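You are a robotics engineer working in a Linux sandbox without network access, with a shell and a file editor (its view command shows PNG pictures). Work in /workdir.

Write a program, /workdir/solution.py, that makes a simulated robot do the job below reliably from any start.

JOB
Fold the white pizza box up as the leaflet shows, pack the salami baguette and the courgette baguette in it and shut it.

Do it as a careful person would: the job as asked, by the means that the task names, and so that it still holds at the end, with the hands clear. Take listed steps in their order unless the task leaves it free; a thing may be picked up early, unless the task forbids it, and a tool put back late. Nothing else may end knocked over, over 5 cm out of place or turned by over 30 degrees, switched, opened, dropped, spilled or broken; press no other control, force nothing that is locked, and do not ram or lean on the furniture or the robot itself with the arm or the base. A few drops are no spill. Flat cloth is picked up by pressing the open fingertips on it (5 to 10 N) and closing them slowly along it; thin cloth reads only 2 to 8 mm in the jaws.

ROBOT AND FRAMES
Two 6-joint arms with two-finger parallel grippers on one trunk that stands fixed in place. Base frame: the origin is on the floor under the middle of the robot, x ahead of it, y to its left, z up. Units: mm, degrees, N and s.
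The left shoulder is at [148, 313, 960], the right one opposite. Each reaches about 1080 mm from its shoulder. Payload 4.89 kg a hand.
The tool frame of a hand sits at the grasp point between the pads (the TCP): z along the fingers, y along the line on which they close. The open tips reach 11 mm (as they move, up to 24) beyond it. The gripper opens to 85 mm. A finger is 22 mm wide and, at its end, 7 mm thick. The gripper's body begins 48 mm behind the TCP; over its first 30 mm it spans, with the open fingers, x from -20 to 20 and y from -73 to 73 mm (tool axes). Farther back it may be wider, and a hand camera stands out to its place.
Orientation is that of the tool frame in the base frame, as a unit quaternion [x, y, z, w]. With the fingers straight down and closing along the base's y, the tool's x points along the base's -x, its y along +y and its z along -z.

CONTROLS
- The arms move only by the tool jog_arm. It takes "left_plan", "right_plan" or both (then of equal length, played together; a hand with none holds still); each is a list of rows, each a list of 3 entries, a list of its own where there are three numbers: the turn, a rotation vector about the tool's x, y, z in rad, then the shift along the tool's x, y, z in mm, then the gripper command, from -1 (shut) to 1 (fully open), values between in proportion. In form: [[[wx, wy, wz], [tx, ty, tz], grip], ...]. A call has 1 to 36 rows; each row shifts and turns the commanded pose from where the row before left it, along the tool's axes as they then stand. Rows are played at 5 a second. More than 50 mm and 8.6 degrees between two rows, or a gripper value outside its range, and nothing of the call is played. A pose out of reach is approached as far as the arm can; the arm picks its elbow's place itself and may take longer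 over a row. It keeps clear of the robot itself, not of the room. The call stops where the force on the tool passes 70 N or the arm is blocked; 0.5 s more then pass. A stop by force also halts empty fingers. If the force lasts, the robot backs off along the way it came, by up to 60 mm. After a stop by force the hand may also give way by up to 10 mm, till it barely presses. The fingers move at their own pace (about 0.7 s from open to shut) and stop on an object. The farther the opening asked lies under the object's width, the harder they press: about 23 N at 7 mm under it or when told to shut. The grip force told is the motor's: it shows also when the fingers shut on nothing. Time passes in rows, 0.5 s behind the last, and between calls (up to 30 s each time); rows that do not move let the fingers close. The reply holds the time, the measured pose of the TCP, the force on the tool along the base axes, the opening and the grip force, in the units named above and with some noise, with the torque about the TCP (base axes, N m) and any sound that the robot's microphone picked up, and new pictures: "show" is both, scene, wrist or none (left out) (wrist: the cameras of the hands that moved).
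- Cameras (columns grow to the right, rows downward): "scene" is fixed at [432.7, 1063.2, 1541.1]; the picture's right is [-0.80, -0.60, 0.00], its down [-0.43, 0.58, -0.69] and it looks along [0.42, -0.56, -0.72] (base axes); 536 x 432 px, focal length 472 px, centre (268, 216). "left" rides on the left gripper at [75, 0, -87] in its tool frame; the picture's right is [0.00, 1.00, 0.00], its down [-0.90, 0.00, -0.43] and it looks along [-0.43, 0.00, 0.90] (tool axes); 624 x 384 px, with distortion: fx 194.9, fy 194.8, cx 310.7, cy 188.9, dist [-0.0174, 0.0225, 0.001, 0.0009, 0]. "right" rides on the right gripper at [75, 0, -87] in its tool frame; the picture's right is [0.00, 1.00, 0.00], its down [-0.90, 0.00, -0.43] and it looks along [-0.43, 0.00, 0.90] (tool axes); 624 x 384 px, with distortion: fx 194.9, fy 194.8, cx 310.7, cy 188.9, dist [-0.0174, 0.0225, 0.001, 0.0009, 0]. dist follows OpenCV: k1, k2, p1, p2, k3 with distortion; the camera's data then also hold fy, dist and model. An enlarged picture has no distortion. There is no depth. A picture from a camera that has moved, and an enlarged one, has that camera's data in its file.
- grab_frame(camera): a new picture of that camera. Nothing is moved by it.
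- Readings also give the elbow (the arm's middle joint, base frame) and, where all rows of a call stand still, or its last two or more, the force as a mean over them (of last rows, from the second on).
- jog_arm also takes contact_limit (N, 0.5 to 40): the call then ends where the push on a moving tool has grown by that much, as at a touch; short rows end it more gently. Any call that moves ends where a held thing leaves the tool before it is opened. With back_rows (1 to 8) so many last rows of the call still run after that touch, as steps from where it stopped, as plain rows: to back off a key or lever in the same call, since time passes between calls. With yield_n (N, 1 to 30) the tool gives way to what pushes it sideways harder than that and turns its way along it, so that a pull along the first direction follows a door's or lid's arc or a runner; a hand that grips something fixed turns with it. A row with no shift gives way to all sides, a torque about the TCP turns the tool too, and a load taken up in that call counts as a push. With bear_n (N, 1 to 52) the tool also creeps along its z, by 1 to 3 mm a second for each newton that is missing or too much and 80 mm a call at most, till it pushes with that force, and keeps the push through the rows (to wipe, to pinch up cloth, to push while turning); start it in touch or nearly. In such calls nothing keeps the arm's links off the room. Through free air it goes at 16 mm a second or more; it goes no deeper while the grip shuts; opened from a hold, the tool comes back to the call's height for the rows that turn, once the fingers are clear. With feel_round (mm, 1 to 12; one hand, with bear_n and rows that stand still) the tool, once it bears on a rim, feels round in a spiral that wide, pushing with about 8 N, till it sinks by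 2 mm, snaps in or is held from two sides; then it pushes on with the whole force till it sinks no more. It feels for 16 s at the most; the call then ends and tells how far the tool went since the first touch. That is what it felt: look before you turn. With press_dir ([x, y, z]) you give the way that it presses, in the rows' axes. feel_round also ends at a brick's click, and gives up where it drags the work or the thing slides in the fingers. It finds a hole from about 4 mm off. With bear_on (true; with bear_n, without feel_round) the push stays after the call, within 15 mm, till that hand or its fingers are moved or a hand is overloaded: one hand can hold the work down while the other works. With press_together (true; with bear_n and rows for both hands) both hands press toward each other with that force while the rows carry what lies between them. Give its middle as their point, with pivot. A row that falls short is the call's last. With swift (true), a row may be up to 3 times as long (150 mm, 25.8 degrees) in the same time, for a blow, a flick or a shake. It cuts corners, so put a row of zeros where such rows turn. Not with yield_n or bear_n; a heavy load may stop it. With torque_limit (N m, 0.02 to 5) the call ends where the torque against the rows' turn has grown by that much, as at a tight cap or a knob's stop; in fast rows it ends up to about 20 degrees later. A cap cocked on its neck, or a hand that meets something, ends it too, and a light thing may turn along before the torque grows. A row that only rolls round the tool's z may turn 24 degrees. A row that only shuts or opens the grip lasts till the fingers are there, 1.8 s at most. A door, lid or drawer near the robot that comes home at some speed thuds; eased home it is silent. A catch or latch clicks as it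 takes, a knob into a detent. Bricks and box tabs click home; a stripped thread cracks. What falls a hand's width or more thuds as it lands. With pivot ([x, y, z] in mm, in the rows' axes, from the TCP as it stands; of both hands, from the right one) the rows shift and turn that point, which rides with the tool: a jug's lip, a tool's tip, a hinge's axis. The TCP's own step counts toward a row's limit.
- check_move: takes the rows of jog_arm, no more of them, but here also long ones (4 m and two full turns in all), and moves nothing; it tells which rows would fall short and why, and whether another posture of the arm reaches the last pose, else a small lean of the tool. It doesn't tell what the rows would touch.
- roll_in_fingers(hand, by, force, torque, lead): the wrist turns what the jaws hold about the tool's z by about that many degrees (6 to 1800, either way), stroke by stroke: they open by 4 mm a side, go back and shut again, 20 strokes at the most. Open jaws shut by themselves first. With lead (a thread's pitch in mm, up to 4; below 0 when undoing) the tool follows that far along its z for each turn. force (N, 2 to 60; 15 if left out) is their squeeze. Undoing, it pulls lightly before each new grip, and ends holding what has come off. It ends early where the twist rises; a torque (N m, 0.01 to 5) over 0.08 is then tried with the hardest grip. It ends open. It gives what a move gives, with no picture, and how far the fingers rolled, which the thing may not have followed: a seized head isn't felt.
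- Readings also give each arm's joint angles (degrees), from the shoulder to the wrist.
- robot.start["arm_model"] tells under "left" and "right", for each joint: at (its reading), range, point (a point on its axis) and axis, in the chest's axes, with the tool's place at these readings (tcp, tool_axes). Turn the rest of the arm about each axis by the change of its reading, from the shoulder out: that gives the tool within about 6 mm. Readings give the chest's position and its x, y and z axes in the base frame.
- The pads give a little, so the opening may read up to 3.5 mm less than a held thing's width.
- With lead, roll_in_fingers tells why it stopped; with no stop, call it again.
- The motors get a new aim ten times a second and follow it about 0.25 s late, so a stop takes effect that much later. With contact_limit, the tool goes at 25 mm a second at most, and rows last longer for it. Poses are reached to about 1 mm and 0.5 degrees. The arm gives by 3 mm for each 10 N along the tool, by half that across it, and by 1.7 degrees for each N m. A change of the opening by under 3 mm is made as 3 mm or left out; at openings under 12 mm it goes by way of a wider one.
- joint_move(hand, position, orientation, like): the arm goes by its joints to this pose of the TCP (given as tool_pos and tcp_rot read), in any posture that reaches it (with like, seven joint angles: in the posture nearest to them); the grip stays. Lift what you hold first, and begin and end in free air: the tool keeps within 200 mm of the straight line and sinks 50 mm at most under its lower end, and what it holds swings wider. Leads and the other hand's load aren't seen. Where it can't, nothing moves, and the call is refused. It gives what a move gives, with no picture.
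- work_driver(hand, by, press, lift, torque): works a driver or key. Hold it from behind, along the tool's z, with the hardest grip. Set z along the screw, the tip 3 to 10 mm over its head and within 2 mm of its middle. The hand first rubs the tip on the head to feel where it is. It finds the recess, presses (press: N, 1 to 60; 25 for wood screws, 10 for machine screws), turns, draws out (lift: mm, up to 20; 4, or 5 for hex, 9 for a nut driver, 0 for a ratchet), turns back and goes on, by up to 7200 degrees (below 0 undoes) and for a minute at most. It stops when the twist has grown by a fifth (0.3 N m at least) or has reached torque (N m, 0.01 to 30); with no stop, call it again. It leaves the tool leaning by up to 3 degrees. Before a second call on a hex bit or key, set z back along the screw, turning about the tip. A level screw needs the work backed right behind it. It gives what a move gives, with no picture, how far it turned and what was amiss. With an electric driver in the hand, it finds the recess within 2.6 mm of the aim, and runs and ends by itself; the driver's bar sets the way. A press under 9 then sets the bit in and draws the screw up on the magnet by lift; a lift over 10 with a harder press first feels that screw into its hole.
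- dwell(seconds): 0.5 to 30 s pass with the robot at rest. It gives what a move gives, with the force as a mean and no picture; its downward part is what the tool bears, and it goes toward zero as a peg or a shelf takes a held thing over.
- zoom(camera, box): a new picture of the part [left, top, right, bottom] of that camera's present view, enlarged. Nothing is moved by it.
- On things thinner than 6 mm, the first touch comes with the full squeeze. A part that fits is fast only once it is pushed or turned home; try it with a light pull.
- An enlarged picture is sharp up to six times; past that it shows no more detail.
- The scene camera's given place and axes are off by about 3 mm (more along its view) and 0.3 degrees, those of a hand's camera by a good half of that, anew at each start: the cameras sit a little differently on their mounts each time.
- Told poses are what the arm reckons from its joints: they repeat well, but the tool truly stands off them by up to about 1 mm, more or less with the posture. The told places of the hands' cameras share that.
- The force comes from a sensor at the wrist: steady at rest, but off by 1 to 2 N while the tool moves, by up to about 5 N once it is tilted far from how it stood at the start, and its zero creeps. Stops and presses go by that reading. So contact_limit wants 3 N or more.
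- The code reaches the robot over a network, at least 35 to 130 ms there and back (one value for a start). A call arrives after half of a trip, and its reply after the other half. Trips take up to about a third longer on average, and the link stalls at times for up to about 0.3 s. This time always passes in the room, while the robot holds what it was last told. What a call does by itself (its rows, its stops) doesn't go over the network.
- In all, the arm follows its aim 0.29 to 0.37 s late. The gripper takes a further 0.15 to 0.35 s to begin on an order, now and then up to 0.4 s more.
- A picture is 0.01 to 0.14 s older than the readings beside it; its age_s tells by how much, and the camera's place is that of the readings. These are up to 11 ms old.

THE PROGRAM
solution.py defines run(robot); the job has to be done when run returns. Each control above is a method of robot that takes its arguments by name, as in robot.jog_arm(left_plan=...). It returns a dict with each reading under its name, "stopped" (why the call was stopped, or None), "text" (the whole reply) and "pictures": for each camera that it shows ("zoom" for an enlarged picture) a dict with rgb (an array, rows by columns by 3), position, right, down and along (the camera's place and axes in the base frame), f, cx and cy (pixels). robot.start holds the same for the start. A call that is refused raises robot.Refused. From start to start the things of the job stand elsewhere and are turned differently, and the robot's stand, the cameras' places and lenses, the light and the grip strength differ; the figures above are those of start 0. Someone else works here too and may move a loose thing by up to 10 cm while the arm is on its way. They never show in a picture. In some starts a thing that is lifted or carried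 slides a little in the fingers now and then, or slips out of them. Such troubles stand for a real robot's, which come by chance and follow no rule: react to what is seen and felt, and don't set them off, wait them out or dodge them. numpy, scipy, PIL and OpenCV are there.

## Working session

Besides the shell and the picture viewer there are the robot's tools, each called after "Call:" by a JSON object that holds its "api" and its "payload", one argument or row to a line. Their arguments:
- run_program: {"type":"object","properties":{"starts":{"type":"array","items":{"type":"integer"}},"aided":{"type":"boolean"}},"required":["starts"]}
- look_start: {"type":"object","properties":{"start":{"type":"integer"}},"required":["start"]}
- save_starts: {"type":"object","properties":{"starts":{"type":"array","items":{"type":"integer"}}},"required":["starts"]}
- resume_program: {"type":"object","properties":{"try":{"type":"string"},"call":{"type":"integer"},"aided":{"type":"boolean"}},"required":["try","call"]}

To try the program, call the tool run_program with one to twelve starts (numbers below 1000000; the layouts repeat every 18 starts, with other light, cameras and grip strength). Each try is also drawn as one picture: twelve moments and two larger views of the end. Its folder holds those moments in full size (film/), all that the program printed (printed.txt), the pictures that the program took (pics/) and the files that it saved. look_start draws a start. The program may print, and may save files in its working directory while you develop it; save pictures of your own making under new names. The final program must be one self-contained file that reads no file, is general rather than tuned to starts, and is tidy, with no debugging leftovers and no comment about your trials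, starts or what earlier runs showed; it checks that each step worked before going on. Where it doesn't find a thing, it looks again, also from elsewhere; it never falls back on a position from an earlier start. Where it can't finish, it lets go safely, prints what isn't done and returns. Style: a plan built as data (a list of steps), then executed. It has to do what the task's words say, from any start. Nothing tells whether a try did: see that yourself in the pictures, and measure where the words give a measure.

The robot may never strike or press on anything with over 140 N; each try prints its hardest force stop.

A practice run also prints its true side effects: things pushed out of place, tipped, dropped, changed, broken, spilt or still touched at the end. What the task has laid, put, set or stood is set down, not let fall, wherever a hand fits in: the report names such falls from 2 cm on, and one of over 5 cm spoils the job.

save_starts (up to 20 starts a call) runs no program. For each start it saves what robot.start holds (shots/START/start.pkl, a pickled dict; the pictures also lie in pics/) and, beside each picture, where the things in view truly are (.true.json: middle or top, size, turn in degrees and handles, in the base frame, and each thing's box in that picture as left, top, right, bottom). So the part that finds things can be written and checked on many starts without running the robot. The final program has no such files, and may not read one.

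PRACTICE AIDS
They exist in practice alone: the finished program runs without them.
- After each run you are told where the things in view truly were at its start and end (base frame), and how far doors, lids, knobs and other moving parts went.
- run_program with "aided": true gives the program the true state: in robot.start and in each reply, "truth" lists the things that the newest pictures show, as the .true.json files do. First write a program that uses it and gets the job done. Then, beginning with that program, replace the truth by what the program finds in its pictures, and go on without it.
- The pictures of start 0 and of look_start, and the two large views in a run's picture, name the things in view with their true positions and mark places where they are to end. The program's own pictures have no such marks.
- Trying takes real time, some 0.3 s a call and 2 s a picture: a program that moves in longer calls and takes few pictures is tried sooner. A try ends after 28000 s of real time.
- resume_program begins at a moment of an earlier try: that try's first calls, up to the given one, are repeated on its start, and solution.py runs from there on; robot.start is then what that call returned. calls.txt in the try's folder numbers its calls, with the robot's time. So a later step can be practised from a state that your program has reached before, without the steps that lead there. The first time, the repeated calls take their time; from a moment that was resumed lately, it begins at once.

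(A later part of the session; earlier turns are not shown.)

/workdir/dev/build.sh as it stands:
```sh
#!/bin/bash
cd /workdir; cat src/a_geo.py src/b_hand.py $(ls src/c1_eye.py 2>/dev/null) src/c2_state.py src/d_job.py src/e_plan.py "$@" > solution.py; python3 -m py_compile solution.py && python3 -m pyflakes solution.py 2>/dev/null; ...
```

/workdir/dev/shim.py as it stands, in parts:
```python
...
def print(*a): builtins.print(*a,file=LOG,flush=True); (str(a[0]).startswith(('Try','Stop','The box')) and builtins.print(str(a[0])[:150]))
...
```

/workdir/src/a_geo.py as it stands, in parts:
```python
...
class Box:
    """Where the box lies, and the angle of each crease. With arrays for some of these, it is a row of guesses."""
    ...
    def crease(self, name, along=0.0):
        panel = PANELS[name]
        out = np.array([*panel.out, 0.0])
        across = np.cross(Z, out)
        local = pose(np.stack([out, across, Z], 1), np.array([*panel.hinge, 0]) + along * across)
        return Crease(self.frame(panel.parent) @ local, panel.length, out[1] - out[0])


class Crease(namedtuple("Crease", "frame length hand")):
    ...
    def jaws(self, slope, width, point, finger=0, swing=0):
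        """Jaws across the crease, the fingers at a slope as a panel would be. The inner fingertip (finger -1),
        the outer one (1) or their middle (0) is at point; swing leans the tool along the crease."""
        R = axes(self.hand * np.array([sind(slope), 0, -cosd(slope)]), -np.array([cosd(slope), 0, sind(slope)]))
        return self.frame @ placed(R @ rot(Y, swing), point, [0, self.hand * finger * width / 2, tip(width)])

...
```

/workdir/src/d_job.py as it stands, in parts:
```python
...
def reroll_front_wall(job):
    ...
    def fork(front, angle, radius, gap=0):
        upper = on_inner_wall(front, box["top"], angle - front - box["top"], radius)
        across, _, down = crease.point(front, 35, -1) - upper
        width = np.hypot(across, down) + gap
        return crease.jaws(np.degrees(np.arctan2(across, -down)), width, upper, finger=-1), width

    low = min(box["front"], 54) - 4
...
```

```bash
cd /workdir && cat src/c1_eye.py src/c2_state.py; cat /tmp/r.py; cat dev/resume.py; cat dev/brief.sh
```

```text
# ---------------------------------------------------------------- seeing

GLARE = 245  # pixels brighter than this have lost their colour


class Picture:
    """An undistorted picture. White card is told from the table and from its brown cut edges by its colour."""

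    def __init__(self, shot, mount):
        camera = np.array([shot["right"], shot["down"], shot["along"]])
        lens = np.array([[shot["f"], 0, shot["cx"]], [0, shot["f"], shot["cy"]], [0, 0, 1]])
        self.camera, self.eye, self.rays = camera, shot["position"] + mount @ camera, lens @ camera
        self.tone = np.log(cv2.GaussianBlur(shot["rgb"].astype(np.float32), (0, 0), 0.7) + 8)
        self.light, self.warmth = self.tone.mean(2), self.tone[..., 0] - self.tone[..., 2]
        bright = np.percentile(self.light, 90)
        pale = self.light > bright - 0.75
        white = np.percentile(self.warmth[pale & (self.tone.max(2) < np.log(GLARE + 8))], 4)
        table = np.percentile(self.warmth[pale], 88)
        self.tint = cv2.GaussianBlur(self.warmth, (0, 0), 1) - min(white, table - 0.24)
        self.lit = np.clip((self.light - bright + 0.9) / 0.2, -0.3, 1)
        self.card = np.minimum(np.clip((0.14 - self.tint) / 0.05, -1, 1), self.lit)

    def pixels(self, points):
        seen = (points - self.eye) @ self.rays.T
        return seen[..., :2] / np.maximum(seen[..., 2:], 1)

    @staticmethod
    def sample(layer, pixels):
        return ndimage.map_coordinates(layer, [pixels[..., 1], pixels[..., 0]], order=1, cval=np.nan)

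    def plan(self, z, step, reach):
        """A square grid on a level plane under the camera, and its pixels."""
        ticks = np.arange(-reach, reach + 1, step)
        grid = np.stack(np.broadcast_arrays(self.eye[0] + ticks[:, None], self.eye[1] + ticks, z), -1)
        return grid, self.pixels(grid)

    def match(self, layer, polygons, z, yaws, step, reach):
        """Lay a flat shape over a layer: for each place, the best score (1 is perfect) and the yaw that gives it."""
        grid, pixels = self.plan(z, step, reach)
        half = int(max(np.linalg.norm(p[:, :2], axis=1).max() for p in polygons) / step) + 6
        flat = np.pad(np.nan_to_num(self.sample(layer, pixels)), half).astype(np.float32)
        scores = []
        for yaw in yaws:
            shape = np.zeros((2 * half + 1,) * 2, np.float32)
            for polygon in polygons:
                corners = (polygon @ rot(Z, yaw).T)[:, 1::-1] / step + half
                cv2.fillConvexPoly(shape, cv2.convexHull(np.round(16 * corners).astype(np.int32)), 1, shift=4)
            rim = cv2.dilate(shape, cv2.getStructuringElement(cv2.MORPH_ELLIPSE, (11, 11))) - shape
            scores.append(cv2.matchTemplate(flat, shape / shape.sum() - rim / rim.sum(), cv2.TM_CCORR) / 2)
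        return grid, np.max(scores, 0), np.asarray(yaws)[np.argmax(scores, 0)]


def crease_line(panel):
    across = np.array([panel.out[1], -panel.out[0]]) * panel.breadth / 2
    return [[panel.hinge - across, panel.hinge + across]]


FOLDS = {name: sample_cuts(crease_line(PANELS[name]), 8) for name in HINGES}
BORDER = sample_cuts(mirrored([(75.4, 168), (75.4, 305)]) + [[(-65, y), (65, y)] for y in (157.4, 315.6)])
OUTLINES = {name: np.vstack([EDGES[n].points for n in EDGES if n == name]
                            + [FOLDS[n].points for n in HINGES if name in (n, PANELS[n].parent)]) for name in PANELS}
STEP, LINE, FOLD = range(3)
ON_TABLE, IN_SPACE = ("x", "y", "yaw"), ("x", "y", "yaw", "z")
Marks = namedtuple("Marks", "points pixels normals kind weight inside")


def marks(picture, box, names):
    """Where the edges of some panels show. A cut edge is a step from white, or a dark line where its
    corrugation faces the camera, as is the border printed on the lid; a bent crease is a change of shade."""
    found = []

    def add(frame, edge, offset, kind, weight, facing):
        def place(points):
            return points @ np.swapaxes(frame[..., :3, :3], -1, -2) + frame[..., None, :3, 3]
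        flat = edge.points + offset
        points = place(flat)
        pixels = picture.pixels(points)
        along = picture.pixels(place(flat + np.cross(Z, edge.outward))) - pixels
        length = np.linalg.norm(along, axis=-1) + 1e-6
        normals = along[..., ::-1] * (-1, 1) * (facing / length)[..., None]
        inside = picture.pixels(place(flat - 14 * edge.outward))
        found.append(Marks(points, pixels, normals, (kind + 0 * length)[..., None],
                           (weight * np.minimum(length, 1))[..., None], inside))

    def eye_in(frame):
        return (picture.eye - frame[..., None, :3, 3]) @ frame[..., :3, :3] - CARD / 2 * Z

    for name in names:
        if "front ear" in name and np.min(box["front"]) > 75:
            continue
        frame = box.frame(name)
        eye = eye_in(frame)
        facing = np.where(eye[..., 2] > 0, 1, -1)
        if name in EDGES:
            sight = eye - EDGES[name].points
            fluted = (sight * EDGES[name].outward).sum(-1) > 0.35 * np.linalg.norm(sight, axis=-1)
            height = CARD / 2 * (1 + facing * ~fluted)
            add(frame, EDGES[name], height[..., None] * Z, np.where(fluted, LINE, STEP), 1, facing)
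        if name in FOLDS:
            angle = np.asarray(box[name])[..., None]
            side = np.where((facing > 0) & (eye_in(box.frame(PANELS[name].parent))[..., 2] > 0), 1, -1)
            corner = Z + np.tan(np.radians(np.clip(angle, 0, 100)) / 2)[..., None] * (*PANELS[name].out, 0)
            add(frame, FOLDS[name], CARD / 2 * (Z + side[..., None] * corner), FOLD, angle > 35, facing)
        if name == "lid":
            add(frame, BORDER, 0, LINE, eye[..., 2] < -100, facing)
    lead = np.broadcast_shapes(*(m.points.shape[:-2] for m in found))
    return Marks(*(np.concatenate([np.broadcast_to(a, lead + a.shape[-2:]) for a in field], -2) for field in zip(*found)))


def hidden(picture, box, points, panels=PANELS):
    """Which points lie behind some panel."""
    behind = np.zeros(points.shape[:-1], bool)
    for name in panels:
        flatten = np.linalg.inv(box.frame(name) @ pose(p=CARD / 2 * Z))
        eye, flat = apply(flatten, picture.eye), apply(flatten, points)
        through = flat + (eye - flat) * (flat[..., 2:] / (flat[..., 2:] - eye[2] + 1e-9))
        within = (through > OUTLINES[name].min(0)) & (through < OUTLINES[name].max(0))
        behind |= within[..., :2].all(-1) & (flat[..., 2] * np.sign(eye[2]) < -0.6 * CARD)
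    return behind


def contrast(picture, seen, shift=0.0, flank=2.0):
    """How clearly each mark shows, when shifted across itself."""
    span = np.where(seen.kind == LINE, 2.5, flank)
    spots = np.array([seen.pixels + (shift + k * span) * seen.normals for k in (-1, 0, 1)])
    light, cold = picture.sample(picture.light, spots), -3 * picture.sample(picture.warmth, spots)
    inner, middle, outer = light + cold
    line = 0.7 * np.minimum(inner, outer) + 0.3 * np.maximum(inner, outer) - middle
    return np.where(seen.kind[..., 0] == LINE, line, np.hypot(light[0] - light[2], cold[0] - cold[2]) - 0.05) / 0.45


def evidence(picture, seen):
    """For each mark, how much the picture speaks for it (up to 0.7) or against it."""
    broad = ((seen.pixels - seen.inside) * seen.normals).sum(-1) > 4.5
    table = (picture.sample(picture.tint, seen.inside) > 0.19) & broad & (seen.kind[..., 0] != FOLD)
    return np.nan_to_num(np.tanh(np.maximum(contrast(picture, seen), 0)) - 0.3 - table) * seen.weight[..., 0]


def branch(name):
    return [name] + [n for child in HINGES if PANELS[child].parent == name for n in branch(child)]


def lattice(*ticks):
    return [a.ravel() for a in np.meshgrid(*ticks)]


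def likeness(picture, box):
    """The share of the box's edges that the picture bears out."""
    seen = marks(picture, box, PANELS)
    shown = ~hidden(picture, box, seen.points)
    return evidence(picture, seen)[shown].sum() / (seen.weight[shown].sum() + 1) / 0.7


def scan_place(picture, box, names):
    ticks = np.arange(-9, 10, 2.25)
    x, y, yaw = lattice(ticks, ticks, ticks / 3)
    shown = ~hidden(picture, box, marks(picture, box, names).points)
    best = np.argmax(evidence(picture, marks(picture, box.nudged(x, y, yaw), names)) @ shown)
    return box.nudged(x[best], y[best], yaw[best])


def scan_creases(picture, box, guesses):
    """The best of some guesses for a crease and for creases beyond it. The present angles are favoured."""
    moving = branch(next(iter(guesses)))
    guesses = {name: np.append(angles, box[name]) for name, angles in guesses.items()}
    seen = marks(picture, box.bent(**guesses), moving)
    shown = ~hidden(picture, box, seen.points, [name for name in PANELS if name not in moving])
    change = sum(np.abs(angles - box[name]) for name, angles in guesses.items())
    best = np.argmax((evidence(picture, seen) * shown).sum(-1) - np.minimum(change / 5, 2))
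    return box.bent(**{name: angles[best] for name, angles in guesses.items()})


def refine(picture, box, free, names=PANELS):
    """Adjust the free values together, till the marks lie on the edges found beside them."""
    shifts = np.arange(-3, 3.1, 0.25)
    for _ in range(4):
        seen = marks(picture, box, names)
        profile = np.nan_to_num(contrast(picture, seen, shifts[:, None, None], flank=1))
        miss = shifts[profile.argmax(0)]
        trust = (seen.weight[:, 0] * np.clip(2 * profile.max(0) - 0.3, 0, 1) * (np.abs(miss) < 3)
                 * ~hidden(picture, box, seen.points))
        nudged = marks(picture, box.nudged(**dict(zip(free, 1e-3 * np.eye(len(free))))), names)
        slopes = ((nudged.pixels - seen.pixels) * seen.normals).sum(-1) / 1e-3
        trust *= np.abs(slopes).max(0) < 30
        step, weight = 0, trust
        for _ in range(5):
            step = np.linalg.solve(slopes * weight @ slopes.T + 0.2 * np.eye(len(free)), slopes * weight @ miss)
            weight = trust / (1 + ((miss - step @ slopes) / 0.7) ** 2)
        box = box.nudged(**dict(zip(free, step)))
    return box


def silhouette_place(picture, box, turn):
    """Search the whole picture for the box's outline, turned by up to so many degrees."""
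    home = box.at((0, 0, 0))
    eye = home.middle + (picture.eye[2] - box.z) * Z
    corners = [apply(home.frame(name), OUTLINES[name]) for name in PANELS]
    shadows = [eye + (c - eye) * (box.z - eye[2]) / (c[:, 2:] - eye[2]) for c in corners]
    grid, score, yaw = picture.match(picture.card, shadows, box.z, box.yaw + np.arange(-turn, turn + 1, 2), 4, 500)
    best = np.unravel_index(score.argmax(), score.shape)
    return box.at((*grid[best][:2], yaw[best]))


def edge_place(picture, box):
    """Search round a guess for where the cut edges bound the card. Slower, but true to a standing lid."""
    ticks, yaws = np.arange(-120, 121, 10), np.arange(-32, 33, 4)
    x, y = lattice(ticks, ticks)
    scores = []
    for yaw in yaws:
        seen = marks(picture, box.nudged(x, y, yaw), PANELS)
        inner, outer = picture.sample(picture.card, np.array([seen.pixels + k * seen.normals for k in (-6, 6)]))
        scores.append(np.nansum((np.maximum(inner, outer) - np.minimum(inner, outer) / 2) * seen.weight[..., 0], -1))
    turn, best = np.unravel_index(np.argmax(scores), np.shape(scores))
    return box.nudged(x[best], y[best], yaws[turn])


def crease_guesses(loose):
    """What to try for the creases that are free to move, each before those beyond it."""
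    guesses = {name: {name: np.arange(-24 if "ear" in name else 0, 91 if name == "back" else 125, 1.5)}
               for name in HINGES if name not in ("top", "lid")}
    front, roll = lattice(np.arange(0.0, 70, 2), np.arange(0.0, 112, 3))
    front, roll = np.append(front, 90), np.append(roll, 180)
    top = np.interp(roll, (50, 95, 180), (0, 22, 90))
    guesses["front"] = {"front": front, "top": top, "inner": roll - top}
    if "lid" in loose:
        both, flap = lattice(np.r_[70:120:0.3, 120:185:1.0], np.arange(63.0, 92, 4))
        back = np.interp(both, (70, 95, 160, 184), (46, 49.5, 85, 88))
        guesses["back"] = {"back": back, "lid": both - back, "flap": flap}
    return [guesses[name] for name in guesses if name in loose]


def fit_box(picture, box, loose, anchor, place):
    """Measure a box that lies within a centimetre of a guess, beginning with the anchor panels."""
    box = refine(picture, scan_place(picture, box, anchor), place, anchor)
    for guesses in 2 * crease_guesses(loose):
        box = scan_creases(picture, box, guesses)
    return refine(picture, box, [name for name in (*place, *loose) if name != "top"])


def find_box(picture, box, loose=(), turn=40, place=ON_TABLE):
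    """The box, near a guess or wherever its outline is, or None if the picture does not show it."""
    def best_fit(*guesses):
        fits = [fit_box(picture, guess, loose, anchor, place) for guess, anchor in guesses]
        return max(fits, key=lambda fit: likeness(picture, fit))

    rigid = [name for name in PANELS if not any(name in branch(crease) for crease in loose)]
    best = best_fit((box, PANELS), (box, rigid), (silhouette_place(picture, box, turn), rigid))
    if likeness(picture, best) < 0.45:
        best = best_fit((best, PANELS), (edge_place(picture, box), rigid))
    return best if likeness(picture, best) > 0.3 else None


def find_baguettes(picture, z):
    """The baguettes that a picture shows, by their red and green topping, taken to lie at a height."""
    red, green, blue = np.moveaxis(picture.tone, 2, 0)
    leafy = np.clip((1.35 * green - red - 0.35 * blue - 0.1) / 0.1, 0, 1)
    topping = np.maximum(np.clip((red - 2 * green + blue - 0.1) / 0.15, 0, 1), leafy)
    arc = np.arange(5, 360, 10)
    outline = np.stack([TOPPING[1] / 2 * cosd(arc) + (TOPPING[0] - TOPPING[1]) / 2 * np.sign(cosd(arc)),
                        TOPPING[1] / 2 * sind(arc), 0 * arc], 1)
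    height = picture.eye[2] - z
    grid, score, yaw = picture.match(2 * topping, [outline], z + TOPPING[2], np.arange(0, 180, 2.0),
                                     height / 210, 1.1 * height)
    found = {}
    while score.max() > 0.4:
        best = np.unravel_index(score.argmax(), score.shape)
        food = Food(*grid[best][:2], yaw[best], z)
        spine = picture.pixels(apply(food.frame, [(u, 0, TOPPING[2]) for u in range(-50, 51, 2)]))
        found.setdefault(COURGETTE if np.nanmean(picture.sample(leafy, spine)) > 0.3 else SALAMI, food)
        score[np.all(np.abs(apply(np.linalg.inv(food.frame), grid)[..., :2]) < TOPPING[:2], axis=-1)] = 0
    return found


def find_table_edge(picture, z):
    """The x at which the dark floor gives way to the table, or None."""
    grid, pixels = picture.plan(z, 1, 450)
    light = picture.sample(picture.light, pixels)
    step = np.nansum(np.tanh(2 * (light[6:] - light[:-6])) * (picture.sample(picture.lit, pixels[6:]) > 0), axis=1)
    return grid[3 + np.argmax(step > 0.9 * step.max()), 0, 0] if step.max() > 400 else None

# ---------------------------------------------------------------- what is known

LEFT_ARM_AXIS = np.array([60.0, 420.0])
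RIGHT_REST = pose(DOWN, (520, -120, 1040))
TABLE, BOARD = 750.0, 12.0  # the usual height of a table and of a board on it, until they have been felt
BOX_WINDOW, WIDE_WINDOW, FOOD_WINDOW = [156, 0, 468, 192], [84, 0, 540, 215], [130, 20, 494, 300]
LOOKOUTS = [(740, 560), (670, 560), (760, 160), (760, 360), (700, 780), (660, 0)]
TRAY = dict.fromkeys(branch("near") + branch("far") + branch("front"), 90.0)


class Job:
    """The two hands, and what is known of the scene."""

    def __init__(self, robot):
        self.robot = robot
        self.left, self.right = Hand(robot, "left"), Hand(robot, "right")
        self.mount = np.zeros(3)
        self.box, self.edge = Box(*LOOKOUTS[0], 0, TABLE), None
        self.loose = branch("near") + branch("far") + ["inner"]
        self.food, self.packed, self.served = {}, {}, []
        self.hold = None
        self.clicked = self.carrying = self.covered = False

    def note_food(self, name, food):
        """Remember where a baguette was seen, and which half of the box it lies in, if any."""
        self.food[name] = food
        ends = apply(np.linalg.inv(self.box.base) @ food.frame, [(u, 0, 0) for u in (-41, 41)])[:, :2]
        side = np.sign(ends[0, 0])
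        self.packed.pop(name, None)
        if np.all(np.abs(ends - (40 * side, 0)) < (13, 60)):
            self.packed[name] = side

    def free_right(self):
        if self.hold == "thumb":
            self.right.move([(raised(self.right.aim, self.right.pose[2, 3] - self.right.aim[2, 3] + 24), None, 4)])
        elif self.hold is not None:
            self.right.grip(30)
        if self.hold is not None:
            self.right.move([(backed(self.right.aim, 70), None, 15)])
            self.right.travel(backed(raised(self.right.aim, 25), 80), RIGHT_REST)
        self.hold = None

    def free_left(self):
        hand = self.left
        hand.aim = hand.pose
        if self.carrying:
            hand.move([(raised(hand.aim, self.box.z + tip(FOOD[1]) - hand.aim[2, 3]), None, 3)], touch=3)
            self.carrying = False
        if hand.aim[2, 3] < self.box.z + 250:
            hand.grip(min(max(hand.width + 8, 24), 85))
            clear = backed(hand.aim, 40)
            hand.move([(clear, None, 10), (raised(clear, self.box.z + 290 - clear[2, 3]), None, 20)], give=np.inf)
            hand.aim = hand.pose

    def let_go(self):
        """Set down what is carried, open both hands and take them clear of the box."""
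        for release in (self.free_left, self.free_right):
            with suppress(Trouble, self.robot.Refused):
                release()

    def snap(self, window):
        self.left.wait(0.5)
        return Picture(self.robot.zoom(camera="left", box=window)["pictures"]["zoom"], self.mount)

    def view(self, point, yaw=0, height=420, window=BOX_WINDOW):
        """An enlarged picture from the left hand's camera, from a height over a point of the table."""
        R = rot(Z, yaw)
        spot = np.array([*point[:2], self.box.z]) + R @ (45, 0, height - 87)
        way = spot[:2] - LEFT_ARM_AXIS
        spot[:2] = LEFT_ARM_AXIS + way * min(1, 790 / np.linalg.norm(way))
        climb = np.clip(spot[2] - self.left.aim[2, 3] - 100, 0, 80)
        self.left.travel(raised(self.left.aim, climb), pose(R @ DOWN, spot), width=85)
        return self.snap(window)

    def search(self, what, find, points=LOOKOUTS, height=420, window=WIDE_WINDOW):
        """Look from one place after another until a thing is found."""
        for point in points:
            found = find(self.view(point, 0, height, window))
            if found is not None:
                return found
        raise Trouble(f"the {what} is nowhere to be seen")

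    def look(self):
        """Measure the box from straight above, and see what lies in it."""
        for _ in range(3):
            aimed = self.box
            picture = self.view(aimed.middle, aimed.yaw)
            seen = find_box(picture, aimed, self.loose)
            self.box = seen or self.search("box", lambda wide: find_box(wide, aimed, self.loose))
            if seen and np.linalg.norm(seen.middle - aimed.middle) < 50:
                break
        if self.clicked and self.box["front"] > 80:
            self.box = self.box.bent(**TRAY)
            showing = find_baguettes(picture, self.box.z + CARD)
            self.covered = not showing
            for name, food in showing.items():
                self.note_food(name, food)

    def spot_food(self, picture, name):
        food = find_baguettes(picture, self.box.z + BOARD).get(name)
        if food is not None:
            self.note_food(name, food)
        return food

    def find_food(self, name):
        last = [self.food[name]] if name in self.food else []
        return self.search(name, lambda picture: self.spot_food(picture, name),
                           last + LOOKOUTS[2:] + LOOKOUTS[:2], 300, FOOD_WINDOW)

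    def glance_at_food(self, name):
        return self.spot_food(self.snap(FOOD_WINDOW), name) or self.find_food(name)
def case(S):
    def f():
        global TRIES; TRIES=2
        resume_at('roll it over',S,last='tabs in')
        trace(lambda h,w,k: sys._getframe(2).f_code.co_name=='reroll_front_wall' and h.side=='left' and len(w)>20,chunk=4,box=(100,0,524,300),names=('front','top','inner','near front ear','far front ear'))
    return f
CASES.update({602:case(S9003_241),800:case(S9003_325),464:case(S9003_176)})

# ---- resume helper
def resume_at(first,S,last=None):
    global PLAN
    k=[i for i,s in enumerate(PLAN) if first in s.what][0]
    e=None if last is None else [i for i,s in enumerate(PLAN) if last in s.what][0]+1
    PLAN=PLAN[k:e]; init=Job.__init__
    def again(job,robot):
        init(job,robot); job.box=Box(*S['prior']); job.mount=np.array(S['mount'])
        for q in ('loose','edge','hold','clicked','packed'): setattr(job,q,S[q])
        job.served=[Food(*f) for f in S['served']]; job.food={n:Food(*f) for n,f in S['food'].items()}
        if job.hold in ('vise','clamp'): job.right.opening=SHUT
        job.look()
    Job.__init__=again
SHOTS=[]
def shot(job,cam,box,tag):
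    from PIL import Image
    im=job.robot.zoom(camera=cam,box=[int(v) for v in box])['pictures']['zoom']['rgb']
    im=cv2.resize(im,(400,int(400*im.shape[0]/im.shape[1])),interpolation=cv2.INTER_AREA)
    im=np.ascontiguousarray(np.pad(im[:320],((0,max(0,320-len(im))),(0,0),(0,0))))
    cv2.putText(im,tag,(4,14),0,.5,(255,0,0),1); SHOTS.append(im)
    ims=SHOTS+[0*im]*(-len(SHOTS)%4)
    Image.fromarray(np.vstack([np.hstack(ims[i:i+4]) for i in range(0,len(ims),4)])).save('shots.png')
def trace(when,chunk=3,cam='left',box=(160,40,464,280),names=('back','lid','flap','near wing','far wing')):
    """log truth between chunks of the moves chosen by when(hand,way,options)"""
    plain=Hand.move
    def move(hand,way,**kw):
        if not when(hand,way,kw): return plain(hand,way,**kw)
        for i in range(0,len(way),chunk):
            r=plain(hand,way[i:i+chunk],**kw); F=hand.reply[hand.side+'_ft_force']
            shot(hand,cam,box,str(len(SHOTS))); b=true_box()
            print(len(SHOTS)-1,'wp',i+chunk,'F',F,'err',np.round(hand.pose[:3,3]-hand.aim[:3,3],1),'w',hand.width,'R',hand.reply.get('right_ft_force'),'(%.0f %.0f %.1f)'%tuple(b.place),' '.join('%s=%.0f'%(n,b[n]) for n in names))
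            if r: return r
        return False
    Hand.move=move

import sys
CASES={}
def caller(*names): return lambda h,w,k: any(sys._getframe(i).f_code.co_name in names for i in (2,3))
_run2=run
def run(robot):
    c=robot.start['clock']; CASES[min(CASES,key=lambda t:abs(t-c))](); _run2(robot)
#!/bin/bash
# brief.sh RUN : short view of each try's log
for d in /workdir/runs/$1_start*; do echo "== ${d##*/} minL $(grep -o ' L0\.[0-9]*' $d/log.txt | sort | head -1) roll $(grep 'rolled wall' $d/log.txt | grep holds | awk '{print $NF}' | tr '\n' ' ') sq $(grep squeeze $d/log.txt | awk '{printf "%s:%s ",$3,$6}')"; grep -E "left-the-tool|Trying|Stopped|not found|reach|blocked|thud" $d/log.txt | cut -c1-130; tail -2 $d/log.txt | head -1 | cut -c1-100; done
```

```bash
cd /workdir && cat src/a_geo.py > /tmp/g.py && cat >> /tmp/g.py <<'E'
b=Box(0,0,0,0)
for s in (-20,20):
    print(s, b.crease('front',65).jaws(50,40,(0,0,0),-1,s)[:3,:3].round(2))
E
python3 /tmp/g.py; tail -30 runs/082*/log.txt | cut -c1-220; cat dev/shim.py
```

```text
-20 [[-0.94  0.    0.34]
 [ 0.22  0.77  0.6 ]
 [-0.26  0.64 -0.72]]
20 [[-0.94  0.   -0.34]
 [-0.22  0.77  0.6 ]
 [ 0.26  0.64 -0.72]]
[3] t=605 (663.9 525.3 -30.2) L0.58 err -0.1 0.3 -0.3 front=56/0 top=32/39 inner=75/71
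   [8] holds left side 2.9
[15] t=635 (685.0 458.7 17.9) L0.57 err -0.0 -0.3 -0.2 front=55/52 top=32/39 inner=75/71
   [19] holds right side wall 2.9
   [22] left hand out of reach, approached as far as the arm can row 2 (row 2: the arm would meet the other arm; short by 4.0 mm and 0.0 degrees)
Trying to lock the front wall's tabs in their slots: the left hand fell short of its goal.
[32] t=674 (686.2 458.8 18.0) L0.42 err 1.2 -0.2 -0.1 front=56/52 top=32/39 inner=74/71
Stopped: could not lock the front wall's tabs in their slots. Not done: lock the front wall's tabs in their slots.

# ================= dev shim: logging only (truth is logged, never used)
import pickle, builtins, sys
TN={'left side':'near','right side':'far','left front ear':'near front ear','left back ear':'near back ear','right front ear':'far front ear','right back ear':'far back ear','front wall':'front','wall top':'top','inner wall':'inner','back wall':'back','lid':'lid','lid flap':'flap','left lid wing':'near wing','right lid wing':'far wing'}
FIX={}; TRUTH={}; LOG=open('log.txt','w'); FRESH=set(); CLOCK=[0]; LAST=[None]
def note(r):
    CLOCK[0]=r.get('clock',CLOCK[0])
    for t in r.get('truth',[]) or []:
        n=t['name'].replace('white pizza box ',''); TRUTH[n]=t; FRESH.add(n)
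    return r
def print(*a): builtins.print(*a,file=LOG,flush=True); (str(a[0]).startswith(('Try','Stop','The box')) and builtins.print(str(a[0])[:150]))
class Spy:
    def __init__(s,r): s._r=r; s.start=note(r.start); s.Refused=r.Refused; s.n=0
    def __getattr__(s,k):
        f=getattr(s._r,k)
        def g(**kw):
            r=note(f(**kw)); s.n+=1
            if k=='zoom': LAST[0]=r['pictures']['zoom']
            if r.get('stopped') and 'held thing' not in r['stopped']: print('   [%d] STOP'%s.n,r['stopped'][:70])
            if k=='dwell' and sys._getframe(2).f_code.co_name in ('roll_front_wall','press_tabs_home'): print('   [%d] press'%s.n,r['left_grip_width'],r['left_mean force'],r['right_mean force'],r['right_tool_pos'])
            if k in ('dwell','jog_arm') and (k=='dwell' or 'left_plan' in kw) and sys._getframe(2).f_code.co_name in ('shut_lid','follow','thumb'): print('   [%d] shut'%s.n,r.get('left_ft_force'),r.get('left_grip_width'),r.get('right_ft_force'),r.get('right_tool_pos'),(r.get('stopped') or '')[:18])
            if 'bear_n' in kw: print('   [%d] bear'%s.n,r['right_ft_force'],np.round(r['right_tool_pos']-sys._getframe(1).f_locals['self'].aim[:3,3],1),r['text'][:0])
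            if 'held thing' in (r.get('stopped') or ''): print('   [%d] left-the-tool'%s.n,sys._getframe(2).f_code.co_name,sys._getframe(3).f_code.co_name,r['stopped'][11:30],r.get('right_ft_force'))
            for q in r:
                if 'reach' in q or q=='heard': print('   [%d]'%s.n,q,r[q])
            return r
        return g
def true_box(z=740):
    t=TRUTH['white pizza box']; ds=[]
    for n,sg in (('left side',(0,1)),('right side',(0,-1)),('front wall',(-1,0)),('back wall',(1,0))):
        if n in FRESH:
            a=TRUTH[n]['axis']; ds.append(wrap(np.degrees(np.arctan2(a[1],a[0])-np.arctan2(sg[1],sg[0]))-t['yaw']))
    return Box(*t['centre'][:2],t['yaw']+(np.clip(np.mean(ds),-.5,.5) if ds else 0),z,{v:float(TRUTH[k]['now']) if k in TRUTH else FIX.get(v,0.) for k,v in TN.items()})
def short(n): return ''.join(w[0] for w in n.split()) if ' ' in n else n
def tup(b): return (b.x,b.y,b.yaw,b.z,b.angles)
_snap,_look=Job.snap,Job.look
def t_snap(job,window):
    FRESH.clear(); p=_snap(job,window)
    d=dict(kind={156:'box',84:'wide',130:'food'}.get(window[0],'other'),pic=dict(LAST[0]),truth=dict(TRUTH),fresh=set(FRESH),box=tup(true_box()) if 'white pizza box' in TRUTH else None,prior=tup(job.box),loose=job.loose,mount=job.mount,edge=job.edge,hold=job.hold,clicked=job.clicked,served=[tuple(f) for f in job.served],food={n:tuple(f) for n,f in job.food.items()},packed=dict(job.packed),clock=CLOCK[0])
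    pickle.dump(d,open('look_%03d.pkl'%job.robot.n,'wb')); return p
def t_look(job):
    _look(job); b=job.box; t=true_box() if 'white pizza box' in TRUTH else None
    print('[%d] t=%.0f (%.1f %.1f %.1f) L%.2f'%(job.robot.n,CLOCK[0],b.x,b.y,b.yaw,LIKE[0]),'err %.1f %.1f %.1f'%tuple(b.place-t.place) if t else '',
          ' '.join('%s=%.0f'%(short(n),b[n])+('/%.0f'%t[n] if t and abs(t[n]-b[n])>2.5 else '') for n in dict.fromkeys(list(job.loose)+['top']) if abs(b[n])>4 or t and abs(t[n])>4),*[n[0] for n in job.packed])
Job.snap,Job.look=t_snap,t_look
_expect=Hand.expect
def t_expect(h,lo,hi,what): print('   [%d] holds'%h.robot.n,h.side,what,h.width); _expect(h,lo,hi,what)
Hand.expect=t_expect
_fb=find_baguettes
def find_baguettes(p,z):
    f=_fb(p,z)
    if z>770: print('   held',{n[:3]:np.round(v,1).tolist() for n,v in f.items()},np.round(sys._getframe(1).f_locals['hand'].pose[:3,3],1))
    return f
_sq=Hand.squeeze
def t_sq(h): v=_sq(h); print('   [%d] squeeze %.1f -> %.1f %.2f'%(h.robot.n,h.opening,h.width,v)); return v
Hand.squeeze=t_sq
_fbx=find_box; LIKE=[0]
def find_box(p,*a,**k):
    b=_fbx(p,*a,**k); LIKE[0]=likeness(p,b) if b else 0
    if b is None: print('   box not found')
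    return b
_run=run
def run(robot): _run(Spy(robot))
```

```bash
cd /workdir && python3 - <<'E'
p='src/d_job.py'; s=open(p).read()
s=s.replace("""        return crease.jaws(np.degrees(np.arctan2(across, -down)), width, upper, finger=-1), width
""","""        swing = np.interp(front, (55, 90), (18, 0))
        return crease.jaws(np.degrees(np.arctan2(across, -down)), width, upper, -1, swing), width
""")
open(p,'w').write(s)
E
dev/build.sh dev/shim.py dev/resume.py /tmp/s.py /tmp/r.py
```

```text
(no output)
```

Call:
{"api": "resume_program", "payload": {
  "try": "071_start9003",
  "call": 241,
  "aided": true
}}

```text
start 9003: the program ran to its end; ended at 748 s after 74 calls; force stops 0; side effects: none; picture: runs/083_start9003/film.png
truly, at the start (base frame, mm): white pizza box middle [796.0, 499.0, 741.0], turned 18.0 degrees; salami baguette middle [748.0, 189.0, 763.0], turned 172.0 degrees; white pizza box inside top [795.0, 501.0, 743.0], turned 18.0 degrees; courgette baguette middle [728.0, 99.0, 763.0], turned 164.0 degrees; white pizza box left back ear middle [648.0, 577.0, 741.0], turned to 0.0 degrees (shut 90.0, open 0.0); white pizza box left lid wing middle [620.0, 693.0, 741.0], turned to 0.0 degrees (shut 90.0, open 0.0); white pizza box left side middle [686.0, 462.0, 741.0], turned to 0.0 degrees (shut 90.0, open 0.0); red plug middle [756.0, -58.0, 747.0], turned -81.0 degrees; white pizza box lid middle [721.0, 723.0, 741.0], turned to 0.0 degrees (shut 90.0, open 0.0); white pizza box back wall middle [757.0, 614.0, 741.0], turned to -0.0 degrees (shut 90.0, open 0.0); serving board middle [738.0, 145.0, 746.0], turned 167.0 degrees; yellow plug middle [758.0, -198.0, 747.0], turned -81.0 degrees; white pizza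 box lid flap middle [686.0, 829.0, 741.0], turned to 0.0 degrees (shut 90.0, open 0.0); white pizza box left front ear middle [725.0, 346.0, 741.0], turned to -0.0 degrees (shut 90.0, open 0.0)
truly, at the end (base frame, mm): white pizza box middle [713.0, 497.0, 742.0], turned -30.0 degrees; salami baguette middle [748.0, 189.0, 763.0], turned 172.0 degrees; white pizza box inside top [714.0, 499.0, 743.0], turned -30.0 degrees; courgette baguette middle [728.0, 99.0, 763.0], turned 164.0 degrees; white pizza box right back ear middle [815.0, 546.0, 766.0], turned to 89.8 degrees (shut 90.0, open 0.0); white pizza box left back ear middle [702.0, 610.0, 766.0], turned to 90.4 degrees (shut 90.0, open 0.0); white pizza box back wall middle [772.0, 602.0, 741.0], turned to -0.0 degrees (shut 90.0, open 0.0); white pizza box right side middle [792.0, 452.0, 766.0], turned to 89.7 degrees (shut 90.0, open 0.0); white pizza box lid middle [829.0, 703.0, 741.0], turned to 0.0 degrees (shut 90.0, open 0.0); white pizza box right lid wing middle [923.0, 653.0, 742.0], turned to 0.1 degrees (shut 90.0, open 0.0); white pizza box left side middle [633.0, 542.0, 766.0], turned to 89.7 degrees (shut 90.0, open 0.0); white pizza box wall top middle [666.0, 416.0, 789.0], turned to 93.0 degrees (shut 90.0, open 0.0); white pizza box left lid wing middle [739.0, 758.0, 742.0], turned to 1.2 degrees (shut 90.0, open 0.0); red plug middle [756.0, -58.0, 747.0], turned -81.0 degrees; white pizza box right front ear middle [721.0, 385.0, 766.0], turned to 89.6 degrees (shut 90.0, open 0.0); yellow plug middle [758.0, -198.0, 747.0], turned -81.0 degrees
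truly, parts that move: white pizza box left back ear turns from 90 (shut) to 0 (open) degrees: 0 at the start, 0 to 90.5 on the way, 90.4 at the end; white pizza box left lid wing turns from 90 (shut) to 0 (open) degrees: 0 at the start, 0 to 1.3 on the way, 1.2 at the end; white pizza box left side turns from 90 (shut) to 0 (open) degrees: 0 at the start, 0 to 90.3 on the way, 89.7 at the end; white pizza box lid turns from 90 (shut) to 0 (open) degrees: 0 at the start, 0 to 0.2 on the way, 0 at the end; white pizza box back wall turns from 90 (shut) to 0 (open) degrees: -0 at the start, -0.3 to 0.1 on the way, -0 at the end; white pizza box lid flap turns from 90 (shut) to 0 (open) degrees: 0 at the start, 0 to 0 on the way, 0 at the end; white pizza box left front ear turns from 90 (shut) to 0 (open) degrees: -0 at the start, -0 to 90 on the way, 89.6 at the end; white pizza box right back ear turns from 90 (shut) to 0 (open) degrees: 89.9 at the start, 89.8 to 89.9 on the way, 89.8 at the end
The box is folded, packed and shut.
```

```bash
cd /workdir && cat runs/083*/log.txt | cut -c1-220
```

```text
[3] t=605 (663.9 525.3 -30.2) L0.58 err -0.1 0.3 -0.3 front=56/0 top=32/39 inner=75/71
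   [8] holds left side 2.9
[15] t=635 (683.9 459.9 18.0) L0.56 err 0.9 -0.1 -0.1 front=55/52 top=32/39 inner=75/71
   [19] holds right side wall 2.9
0 wp 4 F [0.1, 0.2, -0.7] err [ 0.6 -0.4  0. ] w 43.2 R [-1.8, 0.8, 1.5] (684 461 18.1) front=50 top=41 inner=75 near front ear=88 far front ear=88
1 wp 8 F [1.0, -0.3, -1.2] err [0.1 0.  0.3] w 40.3 R [-2.4, 0.4, 1.0] (683 461 18.6) front=56 top=41 inner=75 near front ear=88 far front ear=88
2 wp 12 F [-0.7, -1.3, -1.2] err [ 0.6 -0.4  0.7] w 40.3 R [-1.3, 1.5, 2.1] (683 461 18.6) front=64 top=41 inner=75 near front ear=88 far front ear=88
3 wp 16 F [0.1, -2.1, -1.2] err [ 0.9 -0.4  0.5] w 40.7 R [-2.7, 2.0, 1.9] (683 462 18.6) front=72 top=41 inner=74 near front ear=89 far front ear=88
4 wp 20 F [0.5, -1.6, -0.1] err [ 0.7 -0.8  0.4] w 37.4 R [-3.0, 2.2, 1.6] (682 462 18.6) front=79 top=42 inner=76 near front ear=89 far front ear=89
5 wp 24 F [1.1, -1.9, 0.1] err [ 0.7 -0.9  0.9] w 35.3 R [-3.2, 2.6, 1.6] (682 462 18.6) front=84 top=42 inner=78 near front ear=89 far front ear=89
   [39] holds left rolled wall 9.7
   [45] press 9.7 [-0.41, -0.09, -0.68] [-2.43, 1.74, 3.31] [618.2, 430.6, 816.7]
   [47] press 9.7 [-0.45, -0.6, -1.78] [-1.05, 3.25, 14.42] [618.5, 431.1, 810.8]
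   [49] press 9.7 [-0.8, -0.9, -2.01] [-1.37, 3.03, 16.77] [618.7, 431.5, 810.2]
   [51] press 9.7 [-0.79, -1.01, -2.23] [-1.52, 2.98, 19.76] [618.6, 431.5, 809.3]
   [52] heard click, click
   [53] press 9.7 [-0.63, -0.81, -2.54] [-2.14, 2.11, 23.63] [618.6, 431.5, 809.0]
   [55] press 9.7 [-0.25, -0.19, -2.65] [-1.69, 2.4, 26.32] [619.0, 432.1, 808.7]
   [57] press 9.7 [0.05, 0.07, -2.89] [-1.75, 2.45, 30.5] [619.0, 432.4, 807.9]
   [59] press 9.7 [0.09, 0.13, -3.11] [-1.73, 2.3, 33.79] [619.2, 432.4, 807.2]
   [61] press 9.7 [0.29, 0.29, -3.42] [-1.89, 2.12, 38.98] [619.1, 432.8, 806.5]
   [63] press 9.7 [0.31, 0.26, -3.64] [-2.07, 1.93, 42.32] [619.2, 432.9, 806.4]
   [64] press 9.7 [0.18, 0.18, -3.63] [-2.0, 1.98, 42.29] [619.2, 432.9, 806.3]
[74] t=748 (713.0 496.9 -29.7) L0.54 err 0.0 -0.1 -0.2 front=90 top=90/93 inner=90/86
The box is folded, packed and shut.
```

View /workdir/runs/083_start9003/film.png

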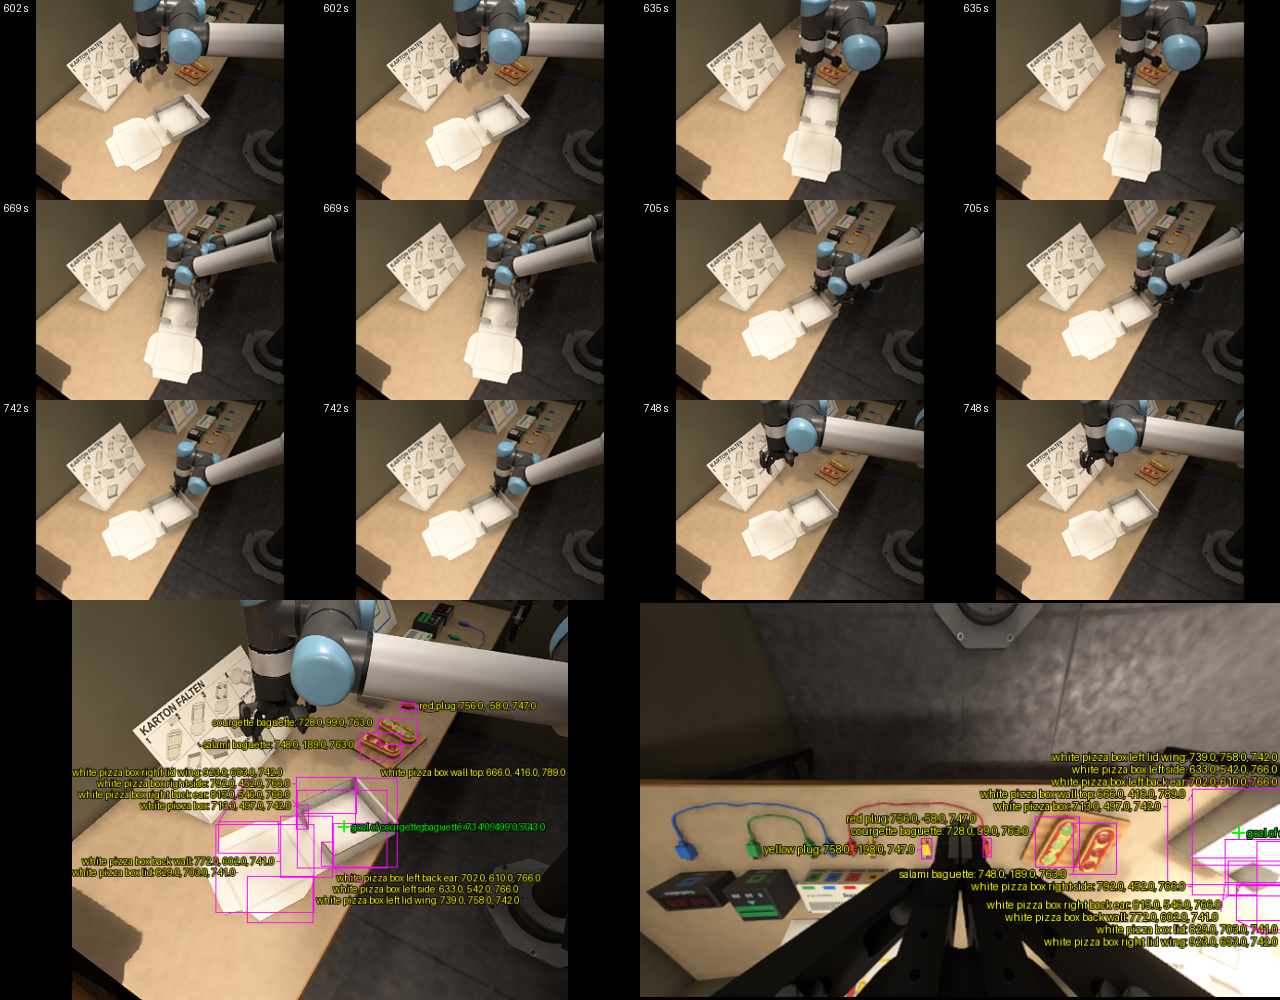

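```bash
cd /workdir && dev/build.sh dev/shim.py
```

```text
(no output)
```

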